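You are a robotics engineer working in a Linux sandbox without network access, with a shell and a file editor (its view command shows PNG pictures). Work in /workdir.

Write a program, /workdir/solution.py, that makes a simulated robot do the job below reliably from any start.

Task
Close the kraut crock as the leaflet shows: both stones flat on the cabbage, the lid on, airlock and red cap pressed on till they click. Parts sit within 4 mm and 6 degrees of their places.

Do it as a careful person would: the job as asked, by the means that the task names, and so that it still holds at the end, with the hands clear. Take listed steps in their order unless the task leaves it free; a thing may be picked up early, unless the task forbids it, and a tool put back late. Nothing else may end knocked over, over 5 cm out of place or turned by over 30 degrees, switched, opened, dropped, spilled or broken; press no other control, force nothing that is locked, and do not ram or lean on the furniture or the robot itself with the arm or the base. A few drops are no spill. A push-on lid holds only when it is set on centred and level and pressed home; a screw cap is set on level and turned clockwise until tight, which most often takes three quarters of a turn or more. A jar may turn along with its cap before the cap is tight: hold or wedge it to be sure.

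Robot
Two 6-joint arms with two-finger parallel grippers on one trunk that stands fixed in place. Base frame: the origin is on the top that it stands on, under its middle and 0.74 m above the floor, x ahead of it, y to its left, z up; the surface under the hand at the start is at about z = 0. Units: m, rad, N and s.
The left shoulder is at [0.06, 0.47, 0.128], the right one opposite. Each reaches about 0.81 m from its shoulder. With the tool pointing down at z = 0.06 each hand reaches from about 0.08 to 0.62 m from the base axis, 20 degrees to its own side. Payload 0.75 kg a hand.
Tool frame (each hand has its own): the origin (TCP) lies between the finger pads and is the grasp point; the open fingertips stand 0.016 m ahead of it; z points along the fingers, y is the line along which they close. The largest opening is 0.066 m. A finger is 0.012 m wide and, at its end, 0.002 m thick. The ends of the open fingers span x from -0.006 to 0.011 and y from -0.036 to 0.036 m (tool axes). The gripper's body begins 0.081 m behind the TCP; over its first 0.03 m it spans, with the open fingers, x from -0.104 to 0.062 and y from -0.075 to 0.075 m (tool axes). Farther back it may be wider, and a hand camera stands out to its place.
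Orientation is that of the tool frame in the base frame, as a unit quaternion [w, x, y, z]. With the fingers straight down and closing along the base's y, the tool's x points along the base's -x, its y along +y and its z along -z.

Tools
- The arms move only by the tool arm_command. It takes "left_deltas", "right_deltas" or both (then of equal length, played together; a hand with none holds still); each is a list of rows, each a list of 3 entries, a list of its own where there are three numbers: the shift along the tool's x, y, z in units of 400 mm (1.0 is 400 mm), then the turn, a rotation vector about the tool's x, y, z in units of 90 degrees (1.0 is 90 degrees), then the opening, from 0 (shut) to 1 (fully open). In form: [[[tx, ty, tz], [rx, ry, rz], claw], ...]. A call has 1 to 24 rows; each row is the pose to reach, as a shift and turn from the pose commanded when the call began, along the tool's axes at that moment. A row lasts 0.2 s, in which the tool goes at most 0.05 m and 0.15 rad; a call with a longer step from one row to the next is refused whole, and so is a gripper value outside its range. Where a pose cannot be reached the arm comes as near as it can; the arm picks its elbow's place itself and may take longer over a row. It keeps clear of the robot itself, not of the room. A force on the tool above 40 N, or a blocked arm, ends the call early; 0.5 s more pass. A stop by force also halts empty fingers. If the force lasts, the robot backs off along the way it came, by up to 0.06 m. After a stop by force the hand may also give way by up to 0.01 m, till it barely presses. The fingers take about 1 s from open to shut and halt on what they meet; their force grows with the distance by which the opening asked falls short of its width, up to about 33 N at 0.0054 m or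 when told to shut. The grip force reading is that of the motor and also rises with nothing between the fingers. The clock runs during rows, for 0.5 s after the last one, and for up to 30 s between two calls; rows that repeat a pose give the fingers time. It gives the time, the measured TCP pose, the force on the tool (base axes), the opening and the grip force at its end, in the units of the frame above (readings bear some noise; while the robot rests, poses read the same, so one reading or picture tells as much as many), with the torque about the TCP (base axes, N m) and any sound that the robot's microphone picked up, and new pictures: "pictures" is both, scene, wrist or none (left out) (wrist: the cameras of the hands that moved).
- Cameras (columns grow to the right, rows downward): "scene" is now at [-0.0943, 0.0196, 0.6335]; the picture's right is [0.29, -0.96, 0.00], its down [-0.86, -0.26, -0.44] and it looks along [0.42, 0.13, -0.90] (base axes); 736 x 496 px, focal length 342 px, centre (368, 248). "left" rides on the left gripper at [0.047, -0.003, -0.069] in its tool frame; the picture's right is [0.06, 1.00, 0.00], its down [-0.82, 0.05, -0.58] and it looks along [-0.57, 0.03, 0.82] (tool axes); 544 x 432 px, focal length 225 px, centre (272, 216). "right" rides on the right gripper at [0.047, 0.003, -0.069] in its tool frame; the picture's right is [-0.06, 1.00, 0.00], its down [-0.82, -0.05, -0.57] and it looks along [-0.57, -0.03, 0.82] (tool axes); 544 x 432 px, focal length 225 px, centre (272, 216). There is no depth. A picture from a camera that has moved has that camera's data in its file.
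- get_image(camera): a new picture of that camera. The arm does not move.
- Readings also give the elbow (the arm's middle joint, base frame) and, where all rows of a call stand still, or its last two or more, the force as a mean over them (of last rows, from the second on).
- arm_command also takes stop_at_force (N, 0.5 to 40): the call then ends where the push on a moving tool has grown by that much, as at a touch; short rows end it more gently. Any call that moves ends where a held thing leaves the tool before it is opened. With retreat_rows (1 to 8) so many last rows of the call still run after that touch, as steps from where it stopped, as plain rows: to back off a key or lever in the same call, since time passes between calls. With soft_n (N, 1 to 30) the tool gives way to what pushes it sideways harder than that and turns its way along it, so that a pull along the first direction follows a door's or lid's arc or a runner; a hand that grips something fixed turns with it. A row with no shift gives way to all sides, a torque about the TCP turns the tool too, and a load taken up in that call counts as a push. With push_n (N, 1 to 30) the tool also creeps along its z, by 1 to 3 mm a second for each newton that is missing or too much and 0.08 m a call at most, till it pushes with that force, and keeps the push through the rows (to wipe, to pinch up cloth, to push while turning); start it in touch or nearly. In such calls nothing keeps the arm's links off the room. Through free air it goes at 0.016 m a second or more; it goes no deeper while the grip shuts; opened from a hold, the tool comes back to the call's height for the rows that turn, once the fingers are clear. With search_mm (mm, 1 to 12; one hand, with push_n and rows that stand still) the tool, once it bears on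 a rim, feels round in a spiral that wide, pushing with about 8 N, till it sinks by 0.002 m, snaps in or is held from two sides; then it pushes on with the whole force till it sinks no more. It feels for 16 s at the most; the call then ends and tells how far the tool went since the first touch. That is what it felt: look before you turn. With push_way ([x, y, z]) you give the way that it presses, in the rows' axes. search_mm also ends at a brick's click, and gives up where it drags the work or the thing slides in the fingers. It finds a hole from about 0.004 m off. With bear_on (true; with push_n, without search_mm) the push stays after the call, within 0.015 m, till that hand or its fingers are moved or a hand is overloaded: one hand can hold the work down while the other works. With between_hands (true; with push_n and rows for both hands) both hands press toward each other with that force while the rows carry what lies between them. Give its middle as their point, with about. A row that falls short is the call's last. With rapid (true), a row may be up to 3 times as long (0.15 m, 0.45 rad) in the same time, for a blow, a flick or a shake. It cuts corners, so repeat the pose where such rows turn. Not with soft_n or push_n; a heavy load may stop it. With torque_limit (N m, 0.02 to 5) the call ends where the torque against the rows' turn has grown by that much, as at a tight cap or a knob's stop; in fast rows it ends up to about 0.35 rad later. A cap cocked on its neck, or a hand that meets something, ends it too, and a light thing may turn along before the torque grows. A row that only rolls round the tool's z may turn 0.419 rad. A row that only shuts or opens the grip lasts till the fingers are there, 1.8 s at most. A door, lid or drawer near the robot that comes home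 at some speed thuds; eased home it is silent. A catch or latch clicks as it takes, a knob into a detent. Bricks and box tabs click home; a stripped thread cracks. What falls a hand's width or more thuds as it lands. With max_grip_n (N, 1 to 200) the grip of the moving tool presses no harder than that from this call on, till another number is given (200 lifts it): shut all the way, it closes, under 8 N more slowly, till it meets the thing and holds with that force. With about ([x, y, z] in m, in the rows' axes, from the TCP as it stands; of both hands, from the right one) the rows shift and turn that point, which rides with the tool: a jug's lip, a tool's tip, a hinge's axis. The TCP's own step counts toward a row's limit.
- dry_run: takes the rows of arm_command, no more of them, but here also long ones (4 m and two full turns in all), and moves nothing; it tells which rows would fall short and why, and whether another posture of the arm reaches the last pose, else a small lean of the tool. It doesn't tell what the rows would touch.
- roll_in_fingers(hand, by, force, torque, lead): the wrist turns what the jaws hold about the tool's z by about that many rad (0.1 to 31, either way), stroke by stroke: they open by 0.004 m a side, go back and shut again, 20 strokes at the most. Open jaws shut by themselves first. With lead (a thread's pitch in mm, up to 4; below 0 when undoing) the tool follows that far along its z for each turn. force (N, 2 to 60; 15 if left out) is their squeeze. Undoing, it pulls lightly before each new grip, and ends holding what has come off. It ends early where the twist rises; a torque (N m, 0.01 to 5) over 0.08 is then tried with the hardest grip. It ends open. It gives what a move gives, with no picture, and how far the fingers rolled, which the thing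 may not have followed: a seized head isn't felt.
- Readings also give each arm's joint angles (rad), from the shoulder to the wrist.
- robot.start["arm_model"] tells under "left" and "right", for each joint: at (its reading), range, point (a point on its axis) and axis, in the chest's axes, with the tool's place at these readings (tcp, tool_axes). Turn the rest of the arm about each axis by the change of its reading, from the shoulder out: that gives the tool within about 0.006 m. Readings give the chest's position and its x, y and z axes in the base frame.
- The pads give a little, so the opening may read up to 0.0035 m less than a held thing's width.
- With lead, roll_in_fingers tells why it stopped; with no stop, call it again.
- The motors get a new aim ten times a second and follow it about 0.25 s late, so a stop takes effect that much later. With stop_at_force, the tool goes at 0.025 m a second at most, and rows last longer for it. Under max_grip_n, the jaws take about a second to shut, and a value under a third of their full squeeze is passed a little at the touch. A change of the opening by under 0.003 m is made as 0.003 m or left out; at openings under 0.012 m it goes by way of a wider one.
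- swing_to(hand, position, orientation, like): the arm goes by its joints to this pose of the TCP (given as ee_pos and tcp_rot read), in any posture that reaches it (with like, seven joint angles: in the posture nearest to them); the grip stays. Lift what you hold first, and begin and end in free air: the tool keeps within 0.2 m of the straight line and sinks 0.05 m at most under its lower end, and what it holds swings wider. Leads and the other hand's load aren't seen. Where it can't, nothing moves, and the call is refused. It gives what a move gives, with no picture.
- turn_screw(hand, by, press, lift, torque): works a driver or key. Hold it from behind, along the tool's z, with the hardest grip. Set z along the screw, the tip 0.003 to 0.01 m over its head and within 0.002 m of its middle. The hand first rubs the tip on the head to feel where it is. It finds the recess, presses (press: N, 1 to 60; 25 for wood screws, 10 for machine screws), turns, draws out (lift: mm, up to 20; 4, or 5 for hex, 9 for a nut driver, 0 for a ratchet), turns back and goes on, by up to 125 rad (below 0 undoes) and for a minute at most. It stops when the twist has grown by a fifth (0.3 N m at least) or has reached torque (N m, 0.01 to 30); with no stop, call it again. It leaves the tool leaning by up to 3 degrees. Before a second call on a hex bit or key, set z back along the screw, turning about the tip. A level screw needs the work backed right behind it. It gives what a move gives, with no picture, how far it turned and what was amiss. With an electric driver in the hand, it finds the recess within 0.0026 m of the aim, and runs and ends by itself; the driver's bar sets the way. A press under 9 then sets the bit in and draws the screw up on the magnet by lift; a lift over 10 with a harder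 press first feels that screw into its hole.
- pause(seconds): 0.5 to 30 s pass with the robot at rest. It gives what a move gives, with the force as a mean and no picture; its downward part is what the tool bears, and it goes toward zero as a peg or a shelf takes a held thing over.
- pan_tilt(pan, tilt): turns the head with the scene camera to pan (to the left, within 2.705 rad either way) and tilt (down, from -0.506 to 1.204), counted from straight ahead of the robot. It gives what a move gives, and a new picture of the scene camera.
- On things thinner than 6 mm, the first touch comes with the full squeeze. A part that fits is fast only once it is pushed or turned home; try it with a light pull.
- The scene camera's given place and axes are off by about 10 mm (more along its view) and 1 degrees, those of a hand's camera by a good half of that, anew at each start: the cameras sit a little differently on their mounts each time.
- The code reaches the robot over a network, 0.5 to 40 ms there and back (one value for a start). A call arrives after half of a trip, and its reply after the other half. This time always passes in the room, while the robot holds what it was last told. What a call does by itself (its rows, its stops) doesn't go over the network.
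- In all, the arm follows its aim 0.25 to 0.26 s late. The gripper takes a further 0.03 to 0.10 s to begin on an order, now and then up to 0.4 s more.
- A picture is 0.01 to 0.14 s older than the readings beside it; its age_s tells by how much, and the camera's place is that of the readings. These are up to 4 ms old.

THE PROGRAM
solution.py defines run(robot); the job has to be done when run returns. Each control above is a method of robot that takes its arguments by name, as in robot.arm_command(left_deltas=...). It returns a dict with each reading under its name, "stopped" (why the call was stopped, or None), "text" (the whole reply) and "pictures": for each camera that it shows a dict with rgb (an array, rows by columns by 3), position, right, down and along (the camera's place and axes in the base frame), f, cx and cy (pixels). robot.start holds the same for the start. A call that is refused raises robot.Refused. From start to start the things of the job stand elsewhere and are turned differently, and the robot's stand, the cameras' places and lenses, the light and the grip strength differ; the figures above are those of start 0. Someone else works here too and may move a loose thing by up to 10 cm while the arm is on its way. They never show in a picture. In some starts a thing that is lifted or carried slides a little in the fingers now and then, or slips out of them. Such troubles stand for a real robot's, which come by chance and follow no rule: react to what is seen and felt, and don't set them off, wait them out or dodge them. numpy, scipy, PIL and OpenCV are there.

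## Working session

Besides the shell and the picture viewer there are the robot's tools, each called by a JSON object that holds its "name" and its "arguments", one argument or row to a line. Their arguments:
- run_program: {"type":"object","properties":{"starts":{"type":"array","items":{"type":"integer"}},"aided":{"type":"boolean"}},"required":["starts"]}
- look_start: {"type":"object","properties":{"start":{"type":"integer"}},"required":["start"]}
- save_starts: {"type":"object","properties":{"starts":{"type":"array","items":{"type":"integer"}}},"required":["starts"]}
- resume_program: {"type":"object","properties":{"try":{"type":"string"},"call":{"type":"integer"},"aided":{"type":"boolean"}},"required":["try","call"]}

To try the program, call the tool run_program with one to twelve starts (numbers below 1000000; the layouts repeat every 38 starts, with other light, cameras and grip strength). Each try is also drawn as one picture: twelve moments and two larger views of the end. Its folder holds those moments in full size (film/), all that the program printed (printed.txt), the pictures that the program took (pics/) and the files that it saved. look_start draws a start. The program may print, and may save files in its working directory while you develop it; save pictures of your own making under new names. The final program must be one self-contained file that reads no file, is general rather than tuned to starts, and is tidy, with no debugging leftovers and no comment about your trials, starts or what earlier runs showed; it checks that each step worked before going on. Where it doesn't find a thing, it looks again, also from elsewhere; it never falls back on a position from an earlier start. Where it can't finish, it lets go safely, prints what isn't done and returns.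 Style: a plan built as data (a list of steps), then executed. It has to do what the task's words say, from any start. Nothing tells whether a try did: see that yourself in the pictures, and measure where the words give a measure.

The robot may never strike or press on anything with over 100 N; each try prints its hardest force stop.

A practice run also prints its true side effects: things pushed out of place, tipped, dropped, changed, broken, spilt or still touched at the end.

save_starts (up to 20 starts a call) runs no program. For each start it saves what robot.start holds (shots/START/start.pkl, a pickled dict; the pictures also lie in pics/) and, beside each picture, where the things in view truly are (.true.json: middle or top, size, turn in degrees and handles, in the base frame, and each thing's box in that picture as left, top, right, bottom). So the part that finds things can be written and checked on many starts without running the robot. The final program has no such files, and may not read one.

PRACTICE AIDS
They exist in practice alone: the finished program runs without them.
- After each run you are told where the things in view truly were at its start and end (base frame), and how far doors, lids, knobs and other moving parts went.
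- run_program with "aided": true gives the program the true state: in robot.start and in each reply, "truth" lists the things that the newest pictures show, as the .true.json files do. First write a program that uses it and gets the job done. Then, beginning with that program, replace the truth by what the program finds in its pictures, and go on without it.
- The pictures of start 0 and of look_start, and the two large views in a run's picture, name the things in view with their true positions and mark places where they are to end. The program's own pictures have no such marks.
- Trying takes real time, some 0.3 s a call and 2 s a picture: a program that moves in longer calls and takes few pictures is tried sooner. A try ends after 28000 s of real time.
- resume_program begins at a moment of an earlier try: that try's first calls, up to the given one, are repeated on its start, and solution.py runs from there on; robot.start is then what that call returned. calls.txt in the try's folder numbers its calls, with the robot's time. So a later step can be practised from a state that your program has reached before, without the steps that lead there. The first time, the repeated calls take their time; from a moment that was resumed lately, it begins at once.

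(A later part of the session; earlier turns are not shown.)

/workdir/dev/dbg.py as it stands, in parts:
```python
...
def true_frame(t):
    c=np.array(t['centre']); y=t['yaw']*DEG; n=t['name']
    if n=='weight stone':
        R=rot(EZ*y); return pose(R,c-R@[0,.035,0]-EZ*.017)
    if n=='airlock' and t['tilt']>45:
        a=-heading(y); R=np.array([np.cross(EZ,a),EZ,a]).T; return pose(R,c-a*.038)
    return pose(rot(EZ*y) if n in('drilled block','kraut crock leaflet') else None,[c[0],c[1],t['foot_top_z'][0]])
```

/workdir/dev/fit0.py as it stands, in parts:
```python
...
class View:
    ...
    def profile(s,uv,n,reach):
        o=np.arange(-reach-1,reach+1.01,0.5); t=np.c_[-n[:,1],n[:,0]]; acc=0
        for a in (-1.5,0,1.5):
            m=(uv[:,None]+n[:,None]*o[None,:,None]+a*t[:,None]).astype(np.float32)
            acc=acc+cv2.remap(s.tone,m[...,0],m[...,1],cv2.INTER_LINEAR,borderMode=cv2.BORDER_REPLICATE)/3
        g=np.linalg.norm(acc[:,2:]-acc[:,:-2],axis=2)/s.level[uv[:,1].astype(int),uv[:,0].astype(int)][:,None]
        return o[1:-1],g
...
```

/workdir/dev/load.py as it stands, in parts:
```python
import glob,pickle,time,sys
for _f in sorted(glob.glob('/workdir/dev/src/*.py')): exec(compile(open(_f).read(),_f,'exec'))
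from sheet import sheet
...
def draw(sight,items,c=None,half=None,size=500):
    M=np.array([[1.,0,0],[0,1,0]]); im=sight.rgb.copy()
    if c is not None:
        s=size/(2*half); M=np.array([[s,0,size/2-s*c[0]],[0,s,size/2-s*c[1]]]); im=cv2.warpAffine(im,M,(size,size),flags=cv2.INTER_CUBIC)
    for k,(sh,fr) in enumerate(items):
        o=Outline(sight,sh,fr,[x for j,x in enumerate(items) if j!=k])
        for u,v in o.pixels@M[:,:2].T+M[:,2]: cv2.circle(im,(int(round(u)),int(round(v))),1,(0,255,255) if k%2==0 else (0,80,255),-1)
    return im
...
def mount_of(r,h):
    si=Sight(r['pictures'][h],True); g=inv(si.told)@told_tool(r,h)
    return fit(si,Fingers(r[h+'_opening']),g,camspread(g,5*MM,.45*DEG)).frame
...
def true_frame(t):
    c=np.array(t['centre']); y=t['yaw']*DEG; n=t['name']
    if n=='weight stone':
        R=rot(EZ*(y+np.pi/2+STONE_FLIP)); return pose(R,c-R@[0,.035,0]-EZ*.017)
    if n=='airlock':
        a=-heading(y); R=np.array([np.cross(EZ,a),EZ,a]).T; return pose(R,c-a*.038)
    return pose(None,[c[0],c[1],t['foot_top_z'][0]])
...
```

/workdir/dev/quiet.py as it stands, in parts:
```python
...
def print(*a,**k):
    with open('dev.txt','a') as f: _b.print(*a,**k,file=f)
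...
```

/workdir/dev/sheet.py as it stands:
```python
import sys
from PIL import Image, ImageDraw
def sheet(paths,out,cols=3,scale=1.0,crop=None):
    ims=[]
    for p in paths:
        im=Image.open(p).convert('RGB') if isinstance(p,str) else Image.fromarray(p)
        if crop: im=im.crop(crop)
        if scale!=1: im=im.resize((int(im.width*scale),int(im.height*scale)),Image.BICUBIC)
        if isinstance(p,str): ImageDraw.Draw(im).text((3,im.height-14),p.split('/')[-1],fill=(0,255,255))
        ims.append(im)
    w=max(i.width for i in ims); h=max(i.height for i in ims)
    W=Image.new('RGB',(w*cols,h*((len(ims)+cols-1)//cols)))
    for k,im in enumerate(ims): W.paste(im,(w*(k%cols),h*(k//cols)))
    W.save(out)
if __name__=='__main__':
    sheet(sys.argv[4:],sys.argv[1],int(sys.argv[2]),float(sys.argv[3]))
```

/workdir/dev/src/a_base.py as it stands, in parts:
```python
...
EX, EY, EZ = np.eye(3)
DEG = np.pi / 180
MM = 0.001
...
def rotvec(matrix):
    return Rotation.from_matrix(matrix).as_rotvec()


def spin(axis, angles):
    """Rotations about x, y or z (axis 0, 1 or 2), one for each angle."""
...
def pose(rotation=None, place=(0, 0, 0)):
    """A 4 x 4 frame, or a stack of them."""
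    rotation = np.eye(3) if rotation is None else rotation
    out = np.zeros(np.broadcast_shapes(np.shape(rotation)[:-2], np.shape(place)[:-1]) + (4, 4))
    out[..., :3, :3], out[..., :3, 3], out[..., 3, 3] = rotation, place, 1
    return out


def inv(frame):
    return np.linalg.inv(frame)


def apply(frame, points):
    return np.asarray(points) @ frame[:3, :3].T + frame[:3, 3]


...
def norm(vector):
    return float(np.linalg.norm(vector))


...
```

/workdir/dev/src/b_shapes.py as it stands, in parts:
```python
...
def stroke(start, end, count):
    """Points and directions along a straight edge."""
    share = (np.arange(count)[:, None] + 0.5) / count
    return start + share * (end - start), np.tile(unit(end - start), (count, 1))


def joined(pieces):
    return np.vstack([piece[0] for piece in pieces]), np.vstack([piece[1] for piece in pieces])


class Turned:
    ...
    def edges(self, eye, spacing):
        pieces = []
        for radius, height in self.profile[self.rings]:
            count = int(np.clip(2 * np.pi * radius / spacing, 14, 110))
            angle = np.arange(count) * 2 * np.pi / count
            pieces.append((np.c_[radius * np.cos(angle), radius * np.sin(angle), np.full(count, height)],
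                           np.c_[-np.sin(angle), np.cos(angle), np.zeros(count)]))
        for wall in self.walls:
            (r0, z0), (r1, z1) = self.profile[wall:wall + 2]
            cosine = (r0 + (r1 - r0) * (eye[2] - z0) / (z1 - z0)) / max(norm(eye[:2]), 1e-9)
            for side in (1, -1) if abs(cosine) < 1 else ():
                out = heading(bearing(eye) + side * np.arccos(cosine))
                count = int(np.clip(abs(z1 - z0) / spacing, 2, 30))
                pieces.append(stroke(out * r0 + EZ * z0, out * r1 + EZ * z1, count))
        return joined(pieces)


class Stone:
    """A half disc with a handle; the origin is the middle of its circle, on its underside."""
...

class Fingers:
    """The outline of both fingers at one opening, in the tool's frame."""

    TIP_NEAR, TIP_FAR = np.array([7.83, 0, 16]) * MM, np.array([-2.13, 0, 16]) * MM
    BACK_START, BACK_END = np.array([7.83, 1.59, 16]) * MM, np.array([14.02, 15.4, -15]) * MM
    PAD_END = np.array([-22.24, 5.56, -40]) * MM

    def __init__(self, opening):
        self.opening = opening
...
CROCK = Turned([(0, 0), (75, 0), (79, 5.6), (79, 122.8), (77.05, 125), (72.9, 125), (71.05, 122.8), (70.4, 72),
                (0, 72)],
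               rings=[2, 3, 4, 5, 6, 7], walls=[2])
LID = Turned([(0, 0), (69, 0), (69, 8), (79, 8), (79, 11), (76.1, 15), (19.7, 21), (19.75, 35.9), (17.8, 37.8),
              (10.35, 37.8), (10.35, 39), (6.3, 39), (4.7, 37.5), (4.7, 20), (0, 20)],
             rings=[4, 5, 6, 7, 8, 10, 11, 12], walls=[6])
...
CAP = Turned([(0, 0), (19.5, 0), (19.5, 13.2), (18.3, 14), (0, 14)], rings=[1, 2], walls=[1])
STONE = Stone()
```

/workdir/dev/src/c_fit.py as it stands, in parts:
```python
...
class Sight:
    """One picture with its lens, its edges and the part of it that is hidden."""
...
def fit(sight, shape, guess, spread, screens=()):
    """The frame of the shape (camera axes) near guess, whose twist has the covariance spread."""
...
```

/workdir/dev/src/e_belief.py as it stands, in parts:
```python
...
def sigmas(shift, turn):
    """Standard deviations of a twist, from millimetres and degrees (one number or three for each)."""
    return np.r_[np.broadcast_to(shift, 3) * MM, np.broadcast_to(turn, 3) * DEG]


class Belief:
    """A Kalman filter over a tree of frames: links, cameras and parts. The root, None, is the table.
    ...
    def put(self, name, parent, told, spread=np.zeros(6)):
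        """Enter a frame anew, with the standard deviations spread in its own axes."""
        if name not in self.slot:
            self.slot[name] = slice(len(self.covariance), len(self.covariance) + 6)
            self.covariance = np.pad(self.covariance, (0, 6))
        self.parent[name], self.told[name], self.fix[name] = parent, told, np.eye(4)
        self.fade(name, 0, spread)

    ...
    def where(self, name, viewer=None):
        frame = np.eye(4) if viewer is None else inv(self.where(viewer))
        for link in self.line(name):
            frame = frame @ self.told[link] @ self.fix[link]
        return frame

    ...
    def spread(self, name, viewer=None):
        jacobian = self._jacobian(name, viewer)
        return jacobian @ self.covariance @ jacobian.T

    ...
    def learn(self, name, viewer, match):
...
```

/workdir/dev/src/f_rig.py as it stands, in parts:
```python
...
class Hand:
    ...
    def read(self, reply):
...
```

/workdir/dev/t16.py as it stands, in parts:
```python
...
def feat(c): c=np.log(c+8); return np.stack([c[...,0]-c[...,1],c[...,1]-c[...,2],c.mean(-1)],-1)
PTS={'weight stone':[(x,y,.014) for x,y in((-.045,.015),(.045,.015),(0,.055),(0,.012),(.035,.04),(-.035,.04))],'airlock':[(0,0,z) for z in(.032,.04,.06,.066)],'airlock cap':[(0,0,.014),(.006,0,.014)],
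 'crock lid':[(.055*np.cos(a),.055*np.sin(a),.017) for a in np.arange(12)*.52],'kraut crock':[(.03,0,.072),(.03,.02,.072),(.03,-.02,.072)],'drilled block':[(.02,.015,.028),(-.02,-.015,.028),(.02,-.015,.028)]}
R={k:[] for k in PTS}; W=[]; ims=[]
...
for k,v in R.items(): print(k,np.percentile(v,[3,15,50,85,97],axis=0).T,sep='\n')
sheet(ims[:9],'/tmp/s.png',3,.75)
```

```bash
cd /workdir/dev; python - <<'E'
p='src/b_shapes.py'; s=open(p).read()
s=s.replace('''class Fingers:''','''class Slab:
    """A box with the origin in the middle of its underside, perhaps with a hole in its top."""

    def __init__(self, size, hole=0):
        self.size, self.hole = np.array(size) * MM, hole * MM
        self.corners = self.size * [(-0.5, -0.5, 1), (0.5, -0.5, 1), (0.5, 0.5, 1), (-0.5, 0.5, 1)]

    def contains(self, points):
        return (abs(points - self.size * EZ / 2) < self.size / 2 - 0.3 * MM).all(-1)

    def edges(self, eye, spacing):
        pieces = [circle(self.hole, self.size[2], 14)] if self.hole else []
        for start, end in zip(self.corners, np.roll(self.corners, 1, 0)):
            pieces.append(stroke(start, end, int(np.clip(norm(end - start) / spacing, 6, 30))))
        return joined(pieces)


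class Fingers:''')
s=s.replace('''def joined(''','''def circle(radius, height, count):
    """Points and directions along a level ring."""
    frames = spin(2, np.arange(count) * 2 * np.pi / count)
    return frames[..., 0] * radius + EZ * height, frames[..., 1]


def joined(''')
s=s.replace(s[s.index("        pieces = []\n        for radius, height in self.profile"):s.index("        for wall in self.walls")],'''        pieces = [circle(radius, height, int(np.clip(2 * np.pi * radius / spacing, 14, 110)))
                  for radius, height in self.profile[self.rings]]
''')
s=s.replace("STONE = Stone()\n","STONE = Stone()\nBLOCK = Slab((70, 60, 28), hole=5)\nLEAFLET = Slab((297, 420, 2))\n")
open(p,'w').write(s)
E
cat >> load.py <<'E'
import json
def shot(s):
    T=json.load(open(f'/workdir/shots/{s}/pics/000_scene.true.json')); T=T if isinstance(T,list) else T.get('things',T)
    return pickle.load(open(f'/workdir/shots/{s}/start.pkl','rb')),T
E
cat > /tmp/v.py <<'E'
import sys; sys.path.insert(0,'/workdir/dev')
from load import *
ims=[]
for s in (20,21,25,26,30,37,11,9):
    r,T=shot(s); si=Sight(r['pictures']['scene']); b=Belief(); b.put('c',None,si.told,sigmas((8,8,14),1))
    for k,t in enumerate(T):
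        sh={'kraut crock':CROCK,'crock lid':LID,'weight stone':STONE,'airlock cap':CAP}.get(t['name'])
        if sh:
            b.put(k,None,true_frame(t),sigmas(.4,.3)); m=fit(si,sh,b.where(k,'c'),b.spread(k,'c')*2)
            if m.quality>.55: b.learn(k,'c',m)
    its=[]
    for t in T:
        if t['name']=='kraut crock leaflet':
            F=true_frame(t)@pose(spin(2,np.pi/2)); b.put('l',None,F@pose(spin(1,-63*DEG),[-.03,0,.132]),sigmas(8,3)); m=fit(si,LEAFLET,b.where('l','c'),b.spread('l','c')); W=inv(F)@b.where('c')@m.frame
            print(s,round(m.quality,2),W[:3,3]*1e3,rotvec(W[:3,:3])/DEG,apply(W,[-.1485,0,.002])*1e3); its.append((LEAFLET,m.frame))
        if t['name']=='drilled block':
            b.put('l',None,true_frame(t),sigmas(2,1)); m=fit(si,BLOCK,b.where('l','c'),b.spread('l','c')); print('   block',m.quality); its.append((BLOCK,m.frame))
    ims.append(draw(si,its))
sheet(ims[:4],'/tmp/s.png',2,1)
E
python /tmp/v.py
```

```text
20 0.43 [-18.425   5.939 123.242] [  4.144 -66.651  -1.179] [-79.131  13.826 -12.069]
   block 0.4168532700060304
21 0.39 [-26.813   0.829 130.488] [  0.989 -61.668   3.535] [-98.818  -5.496   0.752]
   block 0.3979824733845043
25 0.38 [-24.453  -0.325 139.657] [ -1.483 -61.289  -0.704] [-97.54   -0.641  10.373]
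   block 0.44109536697212076
26 0.25 [-27.305   3.314 130.212] [  1.43  -63.671  -0.351] [-94.964   5.869  -1.97 ]
   block 0.37879353737484067
   block 0.5351385035336448
30 0.35 [-27.162  -1.915 133.484] [  2.625 -63.391   2.006] [-95.401  -2.829   1.58 ]
37 0.36 [-34.557  -0.985 134.698] [  4.064 -66.502   1.754] [-95.58    0.737  -0.688]
   block 0.5141145628381935
   block 0.4006620787052226
11 0.35 [-28.898  -1.185 126.438] [  2.945 -59.078  -1.043] [-106.92     4.592    0.202]
9 0.36 [-36.435  -3.478 132.473] [  0.888 -65.664   0.438] [-99.45   -3.232  -2.009]
   block 0.4015361880963162
```

View /tmp/s.png

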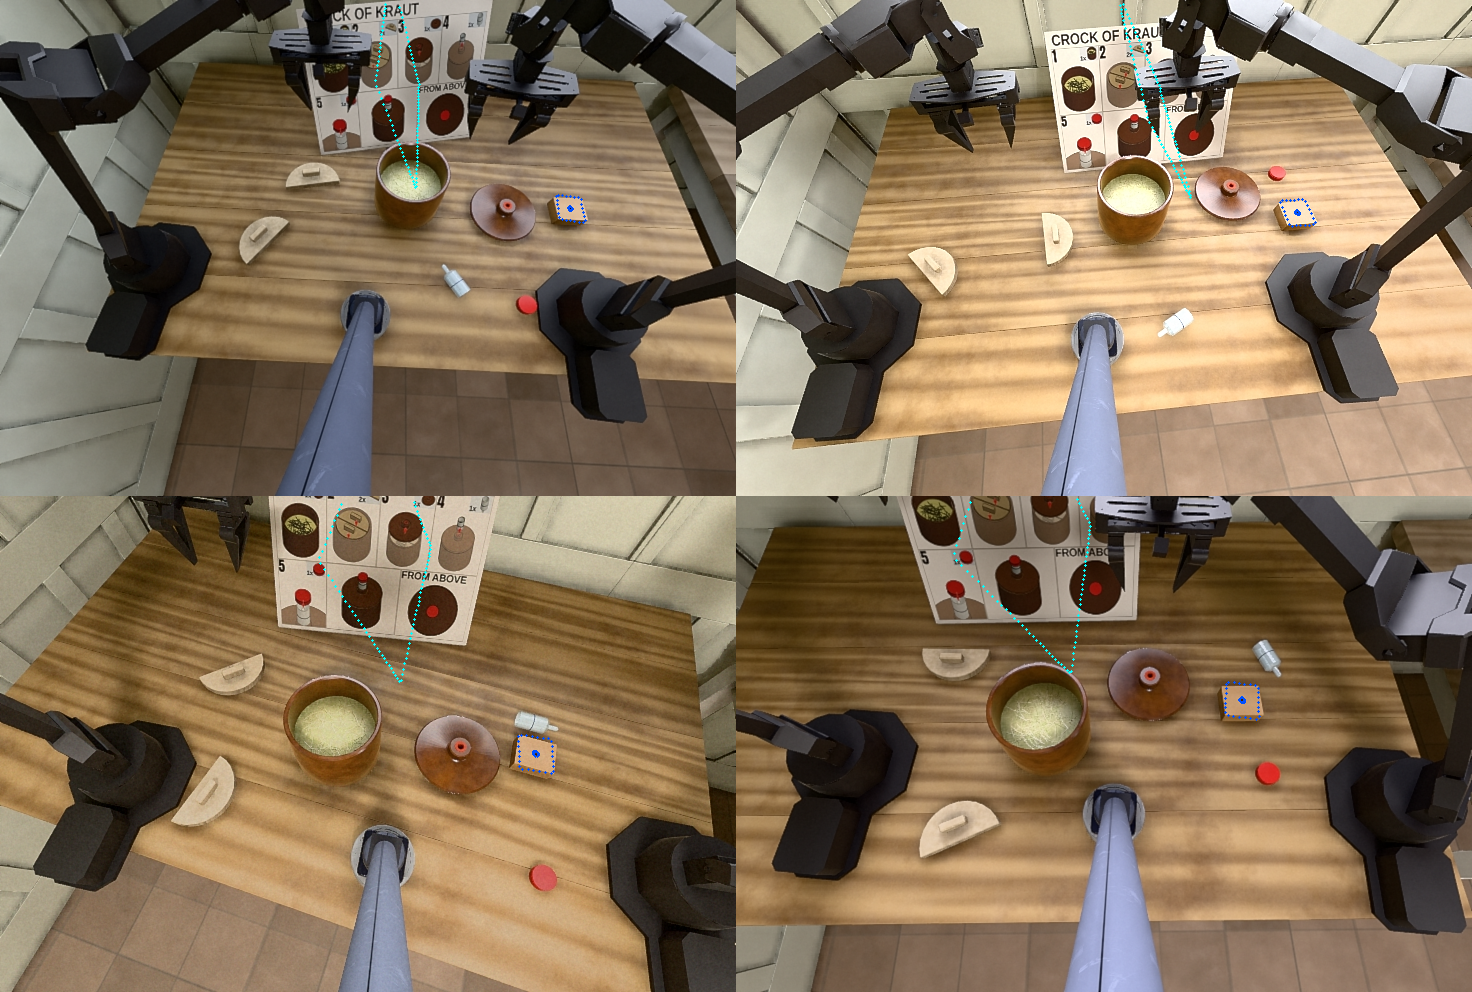

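```bash
cd /workdir; ls; ls dev dev/src; wc -l dev/src/*
```

```text
__pycache__
dev
layouts.txt
pics
runs
shots
solution.py
start0
dev:
build.sh
bundle.py
dbg.py
e1.py
e2.py
e3.py
e3lib.py
e4.py
e5.py
errs.pkl
fit0.py
fits.pkl
kin0.py
klib.py
leads.pkl
leads.py
load.py
mounts.pkl
pics.py
quiet.py
sheet.py
src
t1.py
t10.py
t11.py
t12.py
t13.py
t14.py
t15.py
t16.py
t2.py
t3.py
t4.py
t5.py
t6.py
t7.py
t8.py
t9.py
vlib.py
xlib.py

dev/src:
a_base.py
b_shapes.py
c_fit.py
d_arm.py
e_belief.py
f_rig.py
   88 dev/src/a_base.py
  142 dev/src/b_shapes.py
  186 dev/src/c_fit.py
   67 dev/src/d_arm.py
   99 dev/src/e_belief.py
  137 dev/src/f_rig.py
  719 total
```

```bash
cd /workdir/dev; cat src/a_base.py src/b_shapes.py
```

```text
import itertools

import cv2
import numpy as np
from scipy.spatial.transform import Rotation

EX, EY, EZ = np.eye(3)
DEG = np.pi / 180
MM = 0.001


# ---------------------------------------------------------------- geometry

def rot(vector):
    return cv2.Rodrigues(np.asarray(vector, float).reshape(3, 1))[0]


def rotvec(matrix):
    return Rotation.from_matrix(matrix).as_rotvec()


def spin(axis, angles):
    """Rotations about x, y or z (axis 0, 1 or 2), one for each angle."""
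    first, second = (axis + 1) % 3, (axis + 2) % 3
    out = np.zeros(np.shape(angles) + (3, 3))
    out[..., axis, axis] = 1
    out[..., first, first] = out[..., second, second] = np.cos(angles)
    out[..., second, first], out[..., first, second] = np.sin(angles), -np.sin(angles)
    return out


def pose(rotation=None, place=(0, 0, 0)):
    """A 4 x 4 frame, or a stack of them."""
    rotation = np.eye(3) if rotation is None else rotation
    out = np.zeros(np.broadcast_shapes(np.shape(rotation)[:-2], np.shape(place)[:-1]) + (4, 4))
    out[..., :3, :3], out[..., :3, 3], out[..., 3, 3] = rotation, place, 1
    return out


def inv(frame):
    return np.linalg.inv(frame)


def apply(frame, points):
    return np.asarray(points) @ frame[:3, :3].T + frame[:3, 3]


def nudged(frame, twist):
    """The frame shifted by twist[:3] and turned about its own origin by twist[3:] (outer axes)."""
    return pose(rot(twist[3:]) @ frame[:3, :3], frame[:3, 3] + twist[:3])


def shifted(frame, offset):
    return pose(frame[..., :3, :3], frame[..., :3, 3] + offset)


def backed(frame, distance):
    """The frame drawn back along its own z."""
    return frame @ pose(None, -EZ * distance)


def twist_between(start, end):
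    return np.r_[end[:3, 3] - start[:3, 3], rotvec(end[:3, :3] @ start[:3, :3].T)]


def norm(vector):
    return float(np.linalg.norm(vector))


def unit(vectors):
    return vectors / (np.linalg.norm(vectors, axis=-1, keepdims=True) + 1e-12)


def heading(angle):
    return np.array([np.cos(angle), np.sin(angle), 0.0])


def bearing(vector):
    return float(np.arctan2(vector[1], vector[0]))


def wrapped(angle):
    return (angle + np.pi) % (2 * np.pi) - np.pi


def tilt_of(frame):
    return float(np.arccos(np.clip(frame[2, 2], -1, 1)))


# ---------------------------------------------------------------- shapes of the parts

def stroke(start, end, count):
    """Points and directions along a straight edge."""
    share = (np.arange(count)[:, None] + 0.5) / count
    return start + share * (end - start), np.tile(unit(end - start), (count, 1))


def circle(radius, height, count):
    """Points and directions along a level ring."""
    frames = spin(2, np.arange(count) * 2 * np.pi / count)
    return frames[..., 0] * radius + EZ * height, frames[..., 1]


def joined(pieces):
    return np.vstack([piece[0] for piece in pieces]), np.vstack([piece[1] for piece in pieces])


class Turned:
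    """A body of revolution about z, from its (radius, height) profile in millimetres."""

    CELL = 0.25 * MM

    def __init__(self, profile, rings, walls):
        self.profile, self.rings, self.walls = np.array(profile, float) * MM, rings, walls
        cells = self.profile / self.CELL + [0, 4]
        grid = np.zeros((int(cells[:, 1].max()) + 6, int(cells[:, 0].max()) + 6), np.uint8)
        cv2.fillPoly(grid, [np.round(cells * 16).astype(np.int32)], 1, shift=4)
        self.grid = cv2.erode(grid, np.ones((3, 3), np.uint8)) > 0

    def contains(self, points):
        row = np.clip(points[..., 2] / self.CELL + 4.5, 0, self.grid.shape[0] - 1)
        column = np.minimum(np.hypot(points[..., 0], points[..., 1]) / self.CELL + 0.5, self.grid.shape[1] - 1)
        return self.grid[row.astype(int), column.astype(int)]

    def edges(self, eye, spacing):
        pieces = [circle(radius, height, int(np.clip(2 * np.pi * radius / spacing, 14, 110)))
                  for radius, height in self.profile[self.rings]]
        for wall in self.walls:
            (r0, z0), (r1, z1) = self.profile[wall:wall + 2]
            cosine = (r0 + (r1 - r0) * (eye[2] - z0) / (z1 - z0)) / max(norm(eye[:2]), 1e-9)
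            for side in (1, -1) if abs(cosine) < 1 else ():
                out = heading(bearing(eye) + side * np.arccos(cosine))
                count = int(np.clip(abs(z1 - z0) / spacing, 2, 30))
                pieces.append(stroke(out * r0 + EZ * z0, out * r1 + EZ * z1, count))
        return joined(pieces)


class Stone:
    """A half disc with a handle; the origin is the middle of its circle, on its underside."""

    RADIUS, FLAT, THICK = 67.7 * MM, 2.2 * MM, 14 * MM
    HANDLE_LOW = np.array([-21.0, 23.6, 13.0]) * MM
    HANDLE_HIGH = np.array([21.0, 36.4, 30.6]) * MM

    def contains(self, points):
        skin = 0.3 * MM
        disc = ((np.hypot(points[..., 0], points[..., 1]) < self.RADIUS - skin) & (points[..., 1] > self.FLAT + skin)
                & (points[..., 2] > 0) & (points[..., 2] < self.THICK - skin))
        return disc | ((points > self.HANDLE_LOW + skin) & (points < self.HANDLE_HIGH - skin)).all(-1)

    def edges(self, eye, spacing):
        first = np.arcsin(self.FLAT / self.RADIUS)
        corner = np.array([self.RADIUS * np.cos(first), self.FLAT, 0])
        angle = np.linspace(first + 0.04, np.pi - first - 0.04, int(np.clip(0.2 / spacing, 20, 70)))
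        pieces = []
        for height in (0.9 * MM, self.THICK):
            ring = np.c_[np.cos(angle), np.sin(angle), 0 * angle]
            pieces.append((ring * self.RADIUS + EZ * height, np.cross(EZ, ring)))
            pieces.append(stroke(corner + EZ * height, corner * [-1, 1, 1] + EZ * height, len(angle) * 2 // 3))
        (x0, y0, _), (x1, y1, top) = self.HANDLE_LOW, self.HANDLE_HIGH
        box = np.array([(x0, y0, top), (x1, y0, top), (x1, y1, top), (x0, y1, top)])
        for start, end in zip(box, np.roll(box, 1, 0)):
            pieces.append(stroke(start, end, int(np.clip(norm(end - start) / spacing, 2, 12))))
        return joined(pieces)


class Slab:
    """A box with the origin in the middle of its underside, perhaps with a hole in its top."""

    def __init__(self, size, hole=0):
        self.size, self.hole = np.array(size) * MM, hole * MM
        self.corners = self.size * [(-0.5, -0.5, 1), (0.5, -0.5, 1), (0.5, 0.5, 1), (-0.5, 0.5, 1)]

    def contains(self, points):
        return (abs(points - self.size * EZ / 2) < self.size / 2 - 0.3 * MM).all(-1)

    def edges(self, eye, spacing):
        pieces = [circle(self.hole, self.size[2], 14)] if self.hole else []
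        for start, end in zip(self.corners, np.roll(self.corners, 1, 0)):
            pieces.append(stroke(start, end, int(np.clip(norm(end - start) / spacing, 6, 30))))
        return joined(pieces)


class Fingers:
    """The outline of both fingers at one opening, in the tool's frame."""

    TIP_NEAR, TIP_FAR = np.array([7.83, 0, 16]) * MM, np.array([-2.13, 0, 16]) * MM
    BACK_START, BACK_END = np.array([7.83, 1.59, 16]) * MM, np.array([14.02, 15.4, -15]) * MM
    PAD_END = np.array([-22.24, 5.56, -40]) * MM

    def __init__(self, opening):
        self.opening = opening

    def on(self, side, point):
        return (point + EY * self.opening / 2) * [1, side, 1]

    def contains(self, points):
        return np.zeros(points.shape[:-1], bool)

    def edges(self, eye, spacing):
        lines = ((self.BACK_START, self.BACK_END, 24), (self.TIP_NEAR, self.TIP_FAR, 8),
                 (self.TIP_FAR, self.PAD_END, 28))
        pieces = [stroke(self.on(side, a), self.on(side, b), count) for a, b, count in lines for side in (1, -1)]
        return joined([(points[1:-1], ways[1:-1]) for points, ways in pieces])

    def shadow(self, sight, tool):
        """The part of the picture that the fingers hide; tool is their frame as the camera has it."""
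        mask = np.zeros(sight.rgb.shape[:2], np.uint8)
        knee = self.BACK_START + 1.6 * (self.BACK_END - self.BACK_START)
        heel = self.TIP_FAR + 1.35 * (self.PAD_END - self.TIP_FAR)
        for side in (1, -1):
            corners = [knee + EY * 0.1, knee, self.BACK_START, self.TIP_NEAR, self.TIP_FAR, heel, heel + EY * 0.1]
            outline = sight.pixels(apply(tool, [self.on(side, corner) for corner in corners]))
            cv2.fillPoly(mask, [np.round(outline).astype(np.int32)], 1)
        return cv2.dilate(mask, np.ones((11, 11), np.uint8)) > 0


CROCK = Turned([(0, 0), (75, 0), (79, 5.6), (79, 122.8), (77.05, 125), (72.9, 125), (71.05, 122.8), (70.4, 72),
                (0, 72)],
               rings=[2, 3, 4, 5, 6, 7], walls=[2])
LID = Turned([(0, 0), (69, 0), (69, 8), (79, 8), (79, 11), (76.1, 15), (19.7, 21), (19.75, 35.9), (17.8, 37.8),
              (10.35, 37.8), (10.35, 39), (6.3, 39), (4.7, 37.5), (4.7, 20), (0, 20)],
             rings=[4, 5, 6, 7, 8, 10, 11, 12], walls=[6])
AIRLOCK = Turned([(0, 0), (3.45, 0), (4.47, 3.2), (4.47, 19.6), (10.8, 19.6), (16, 24.5), (16, 48.65), (16, 50.1),
                  (16, 76), (0, 76)], rings=[1, 4, 5, 6, 7, 8], walls=[1, 2, 4, 5, 7])
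CAP = Turned([(0, 0), (19.5, 0), (19.5, 13.2), (18.3, 14), (0, 14)], rings=[1, 2], walls=[1])
STONE = Stone()
BLOCK = Slab((70, 60, 28), hole=5)
LEAFLET = Slab((297, 420, 2))
```

```bash
cd /workdir/dev; cat src/c_fit.py src/d_arm.py
```

```text
# ---------------------------------------------------------------- fitting a shape to a picture

RAY_STEPS = np.r_[np.geomspace(0.6, 8, 10), np.arange(10, 260, 3.0)] * MM
WAYS = 8


def camera_frame(picture):
    left, _, right = np.linalg.svd(np.array([picture['right'], picture['down'], picture['along']]).T)
    return pose(left @ right, picture['position'])


def sample(image, pixels):
    pixels = pixels.astype(np.float32)
    return cv2.remap(image, pixels[..., 0], pixels[..., 1], cv2.INTER_LINEAR, borderMode=cv2.BORDER_REPLICATE)


class Sight:
    """One picture with its lens, its edges and the part of it that is hidden."""

    def __init__(self, picture, darks_only=False):
        self.rgb = np.asarray(picture['rgb'])
        self.focal, self.middle = picture['f'], np.array([picture['cx'], picture['cy']]) - 0.5
        self.told = camera_frame(picture)
        self.smooth = cv2.GaussianBlur(self.rgb.astype(np.float32), (0, 0), 0.7)
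        red, green, blue = cv2.split(self.smooth)
        grey = (red + green + blue) / 3
        self.level = cv2.GaussianBlur(grey, (0, 0), 4) + 40
        self.tone = np.dstack([grey, 1.2 * (red - green), green - blue])
        if darks_only:
            self.tone = np.dstack([0.3 * np.clip(red, 45, 190), 0 * red, 0 * red])
        self.hidden = np.zeros(grey.shape, bool)
        self._ridges = {}

    def pixels(self, points):
        return self.middle + self.focal * points[..., :2] / np.maximum(points[..., 2:], 1e-3)

    def shows(self, pixels):
        rows, columns = self.hidden.shape
        inside = ((pixels > 3) & (pixels < [columns - 4, rows - 4])).all(-1)
        inside[inside] = ~self.hidden[pixels[inside][:, 1].astype(int), pixels[inside][:, 0].astype(int)]
        return inside

    def _thin_edges(self):
        gx, gy = (cv2.Sobel(self.tone, -1, *order, scale=1 / 8) for order in ((1, 0), (0, 1)))
        xx, yy, xy = (cv2.GaussianBlur(product.sum(2), (0, 0), 0.6) for product in (gx * gx, gy * gy, gx * gy))
        angle = 0.5 * np.arctan2(2 * xy, xx - yy)
        strength = np.sqrt(np.hypot(xx - yy, 2 * xy))
        grid = np.dstack(np.meshgrid(np.arange(angle.shape[1]), np.arange(angle.shape[0])))
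        across = np.dstack([np.cos(angle), np.sin(angle)])
        crest = strength >= np.maximum(sample(strength, grid + across), sample(strength, grid - across))
        weight = crest * np.tanh(np.maximum(strength / self.level - 0.01, 0) / 0.05)
        return [(weight * np.maximum(np.cos(2 * (angle - way * np.pi / WAYS)), 0) ** 6).astype(np.float32)
                for way in range(WAYS)]

    def ridges(self, blur):
        """How near an edge of each direction lies to each pixel, from 0 to 1."""
        if 0 not in self._ridges:
            self._ridges[0] = self._thin_edges()
        if blur not in self._ridges:
            maps = np.tanh(np.array([cv2.GaussianBlur(thin, (0, 0), blur) for thin in self._ridges[0]]) * 3 * blur)
            maps[:, self.hidden] = maps[:, [0, -1]] = maps[:, :, [0, -1]] = 0.25
            self._ridges[blur] = maps
        return self._ridges[blur]

    def nearest_edges(self, pixels, normals, reach):
        """For each point, the offset along its normal to the edge there, and how clear that edge is."""
        steps = np.arange(-reach - 1, reach + 1.01, 0.5)
        line = pixels[:, None] + normals[:, None] * steps[None, :, None]
        along = (normals[:, ::-1] * [-1.5, 1.5])[:, None]
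        tones = sum(sample(self.tone, line + side * along) for side in (-1, 0, 1)) / 3
        slope = np.linalg.norm(tones[:, 2:] - tones[:, :-2], axis=2) / sample(self.level, pixels[:, None])
        peak = (slope[:, 1:-1] > slope[:, :-2]) & (slope[:, 1:-1] >= slope[:, 2:])
        merit = peak * np.tanh(slope[:, 1:-1] / 0.1) * np.exp(-(steps[2:-2] / reach) ** 2)
        best = merit.argmax(1)
        before, top, after = (slope[np.arange(len(best)), best + k] for k in range(3))
        offset = steps[best + 2] + 0.25 * np.clip((before - after) / (before - 2 * top + after - 1e-9), -1, 1)
        return offset, peak.any(1) * np.clip((top - 0.012) / 0.04, 0, 1)


def unscreened(points, screens):
    """Which points (camera frame) no screen hides; screens are (shape, frame) pairs."""
    length = np.linalg.norm(points, axis=1, keepdims=True)
    rays = points[:, None] * (1 - np.minimum(RAY_STEPS / length, 1))[..., None]
    clear = np.ones(len(points), bool)
    for shape, frame in screens:
        clear &= ~shape.contains(apply(inv(frame), rays)).any(1)
    return clear


class Outline:
    """The edge points of a shape that a camera can see, and how a twist of the shape moves them."""

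    def __init__(self, sight, shape, frame, screens, margin=0):
        points, ways = shape.edges(inv(frame)[:3, 3], 5 * max(frame[2, 3], 0.07) / sight.focal)
        points, ways = apply(frame, points), ways @ frame[:3, :3].T
        pixels = sight.pixels(points)
        keep = (abs(pixels - sight.middle) < sight.middle + margin).all(1) if margin else sight.shows(pixels)
        keep &= points[:, 2] > 0.02
        keep[keep] = unscreened(points[keep], [(shape, frame), *screens])
        self.points, self.pixels = points[keep], pixels[keep]
        self.normals = unit(sight.pixels(self.points + 1e-4 * ways[keep]) - self.pixels)[:, ::-1] * [1, -1]
        self.levers = self.points - frame[:3, 3]
        depth = self.points[:, 2:]
        slant = -(self.normals * self.points[:, :2]).sum(1, keepdims=True) / depth
        push = np.hstack([self.normals, slant]) * sight.focal / depth
        self.jacobian = np.hstack([push, np.cross(self.levers, push)])

    def scores(self, sight, twists, blur):
        pick = slice(None, None, 1 + len(self.points) // 160)
        moves = np.concatenate([np.broadcast_to(np.eye(3)[:, None], (3, len(self.points[pick]), 3)),
                                np.cross(np.eye(3)[:, None], self.levers[pick])]).reshape(6, -1)
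        points = self.points[pick] + (twists @ moves).reshape(len(twists), -1, 3)
        ridges = sight.ridges(blur)
        column, row = np.clip(sight.pixels(points) + 0.5, 0, np.array(ridges.shape[:0:-1]) - 1).astype(int).T
        way = np.round(np.arctan2(self.normals[pick, 1], self.normals[pick, 0]) * WAYS / np.pi).astype(int) % WAYS
        return ridges[way[:, None], row, column].mean(0)


class Match:
    """A fitted frame, the share of the outline that lies on edges, and what the edges tell about the twist."""

    def __init__(self, frame, quality=0.0, count=0, information=None, pull=None):
        self.frame, self.quality, self.count, self.information, self.pull = frame, quality, count, information, pull


def root(covariance):
    values, vectors = np.linalg.eigh(covariance)
    return vectors * np.sqrt(np.maximum(values, 0))


def polish(sight, shape, frame, guess, stiffness, screens):
    for reach in (3, 2, 1.5, 1.5):
        outline = Outline(sight, shape, frame, screens)
        if len(outline.points) < 12:
            return Match(frame)
        offset, clarity = sight.nearest_edges(outline.pixels, outline.normals, reach)
        trust = 1 / (0.35 ** 2 * max(1, len(offset) / 40))
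        step = np.zeros(6)
        for scale in (reach, reach / 1.5, reach / 2, reach / 2):
            weight = clarity * trust / (1 + ((offset - outline.jacobian @ step) / scale) ** 2) ** 2
            information = outline.jacobian.T @ (outline.jacobian * weight[:, None])
            pull = outline.jacobian.T @ (weight * offset)
            step = np.linalg.solve(information + stiffness, pull + stiffness @ twist_between(frame, guess))
        frame = nudged(frame, step)
    quality = np.mean(np.sqrt(clarity) * np.exp(-((offset - outline.jacobian @ step) / 0.9) ** 2))
    return Match(frame, quality, len(offset), information, pull - information @ step)


def fit(sight, shape, guess, spread, screens=()):
    """The frame of the shape (camera axes) near guess, whose twist has the covariance spread."""
    random = np.random.default_rng(0)
    spread = spread + np.diag([(0.1 * MM) ** 2] * 3 + [(0.05 * DEG) ** 2] * 3)
    stiffness = np.linalg.inv(spread)
    outline = Outline(sight, shape, guess, screens, margin=15)
    if len(outline.points) < 12:
        return Match(guess)
    motion = outline.jacobian.T @ outline.jacobian / len(outline.points)
    play = np.sqrt(np.trace(motion @ spread))
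    blurs = [blur for blur in (6, 4, 2.5, 1.5) if blur < play / 1.5] + [1]

    def merit(twists, blur):
        return outline.scores(sight, twists, blur) - 0.006 * ((twists @ stiffness) * twists).sum(1)

    twists = random.normal(size=(int(np.clip(400 * play, 400, 6000)), 6)) @ root(spread).T * 1.3
    twists = twists[np.argsort(-merit(twists, blurs[0]))]
    seeds = []
    while len(seeds) < 10 and len(twists):
        seeds.append(twists[0])
        apart = twists - twists[0]
        twists = twists[((apart @ motion) * apart).sum(1) > (1.2 * blurs[0]) ** 2]
    seeds = np.array(seeds)
    for blur in np.repeat(blurs, 3):
        steps = random.normal(size=(80, 6)) @ root(np.linalg.inv(2 * stiffness + 5 * motion / blur ** 2)).T
        trials = seeds[:, None] + steps * np.linspace(0, 1.5, 80)[:, None]
        merits = merit(trials.reshape(-1, 6), blur).reshape(len(seeds), -1)
        seeds = trials[np.arange(len(seeds)), merits.argmax(1)]
    matches = [polish(sight, shape, nudged(guess, seed), guess, stiffness, screens)
               for seed in seeds[np.argsort(-merits.max(1))[:3]]]

    def worth(match):
        twist = twist_between(guess, match.frame)
        return match.quality - 0.004 * twist @ stiffness @ twist

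    return max(matches, key=worth)


# ---------------------------------------------------------------- kinematics of an arm

UPPER_LINK, FORE_LINK, HAND_LINK = np.array([0.06, 0, 0.3]), 0.3, 0.1997
LINK_TO_TOOL = pose(spin(1, np.pi / 2), EX * HAND_LINK)
JOINT_AXES = (2, 1, 1, 0, 1, 0)
LINK_MOMENTS = np.array([(0, 0, 0), (0.84, 0, 4.22), (2.24, 0, 0), (0, 0, 0), (0, 0, 0), (0.44, 0, 0.05)])  # N m
GIVE = np.array([20, 4.4, 4.1, 21, 14, 35]) / 1000  # rad for each N m
SLACK = np.array([4.0, 4.1, 5.0, 1.3, 1.1, 4.4]) / 1000  # rad by which friction holds a joint back
SLACK_UNDER_LOAD = np.array([0.2, 0.36, 0.17, 0.15, 0.11, 0.2])


class Arm:
    """Joint angles to frames and back; both take stacks."""

    def __init__(self, shoulder):
        self.shoulder = np.array(shoulder)
        self.side = np.sign(shoulder[1])
        self.senses = np.array([-self.side, 1, 1, -self.side, 1, -self.side])

    def links(self, joints):
        """The frame of each link in that of the link before it."""
        angles = joints * self.senses - [0, 0, np.pi / 2, 0, 0, 0]
        places = (self.shoulder, 0 * EX, UPPER_LINK, FORE_LINK * EX, 0 * EX, 0 * EX)
        return [pose(spin(axis, angles[..., k]), places[k]) for k, axis in enumerate(JOINT_AXES)]

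    def frames(self, joints):
        """The frames of the six links and of the tool."""
        return list(itertools.accumulate(self.links(joints) + [LINK_TO_TOOL], np.matmul))

    def tool(self, joints):
        return self.frames(joints)[-1]

    def jacobian(self, joints):
        *links, tool = self.frames(joints)
        axes = np.array([link[:3, axis] for link, axis in zip(links, JOINT_AXES)]) * self.senses[:, None]
        return np.vstack([np.cross(axes, [tool[:3, 3] - link[:3, 3] for link in links]).T, axes.T])

    def solve(self, tool):
        """Joint angles with the wrist bent the usual way; NaN where the tool is out of reach."""
        x, y, z = np.moveaxis(tool[..., :3, 3] - HAND_LINK * tool[..., :3, 2] - self.shoulder, -1, 0)
        upper, crank = norm(UPPER_LINK), np.arctan2(UPPER_LINK[0], UPPER_LINK[2])
        cosine = (x * x + y * y + z * z - upper ** 2 - FORE_LINK ** 2) / (2 * upper * FORE_LINK)
        bend = np.arccos(np.clip(cosine, -1, 1))
        lean = np.arctan2(np.hypot(x, y), z) - np.arctan2(FORE_LINK * np.sin(bend), upper + FORE_LINK * np.cos(bend))
        forearm = spin(2, np.arctan2(y, x)) @ spin(1, lean + bend - np.pi / 2)
        wrist = np.swapaxes(forearm, -1, -2) @ tool[..., :3, :3] @ LINK_TO_TOOL[:3, :3].T
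        angles = [np.arctan2(y, x), lean - crank, bend + crank, np.arctan2(wrist[..., 1, 0], -wrist[..., 2, 0]),
                  np.arccos(np.clip(wrist[..., 0, 0], -1, 1)), np.arctan2(wrist[..., 0, 1], wrist[..., 0, 2])]
        return np.where(abs(cosine)[..., None] < 1, np.stack(angles, -1) * self.senses, np.nan)

    def correction(self, joints, twist, damping):
        """The small change of the joint angles that gives the tool this twist."""
        weights = np.array([1, 1, 1, 0.1, 0.1, 0.1])
        jacobian = self.jacobian(joints) * weights[:, None]
        return np.linalg.solve(jacobian.T @ jacobian + damping ** 2 * np.eye(6), jacobian.T @ (twist * weights))

    def aim(self, joints, trend, load):
        """What to tell the soft, sticky joints so that they come to these angles, moving by trend.

        load is the downward force on the tool; below zero the tool presses down on something.
        """
        links, jacobian = self.frames(joints), self.jacobian(joints)
        moments = np.cumsum([link[:3, :3] @ moment for link, moment in zip(links, LINK_MOMENTS)][::-1], axis=0)[::-1]
        sag = GIVE * ((np.cross(EZ, moments) * jacobian[3:].T).sum(1) - load * jacobian[2])
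        return joints - sag + np.tanh(trend / 0.003) * (SLACK + SLACK_UNDER_LOAD * abs(sag))
```

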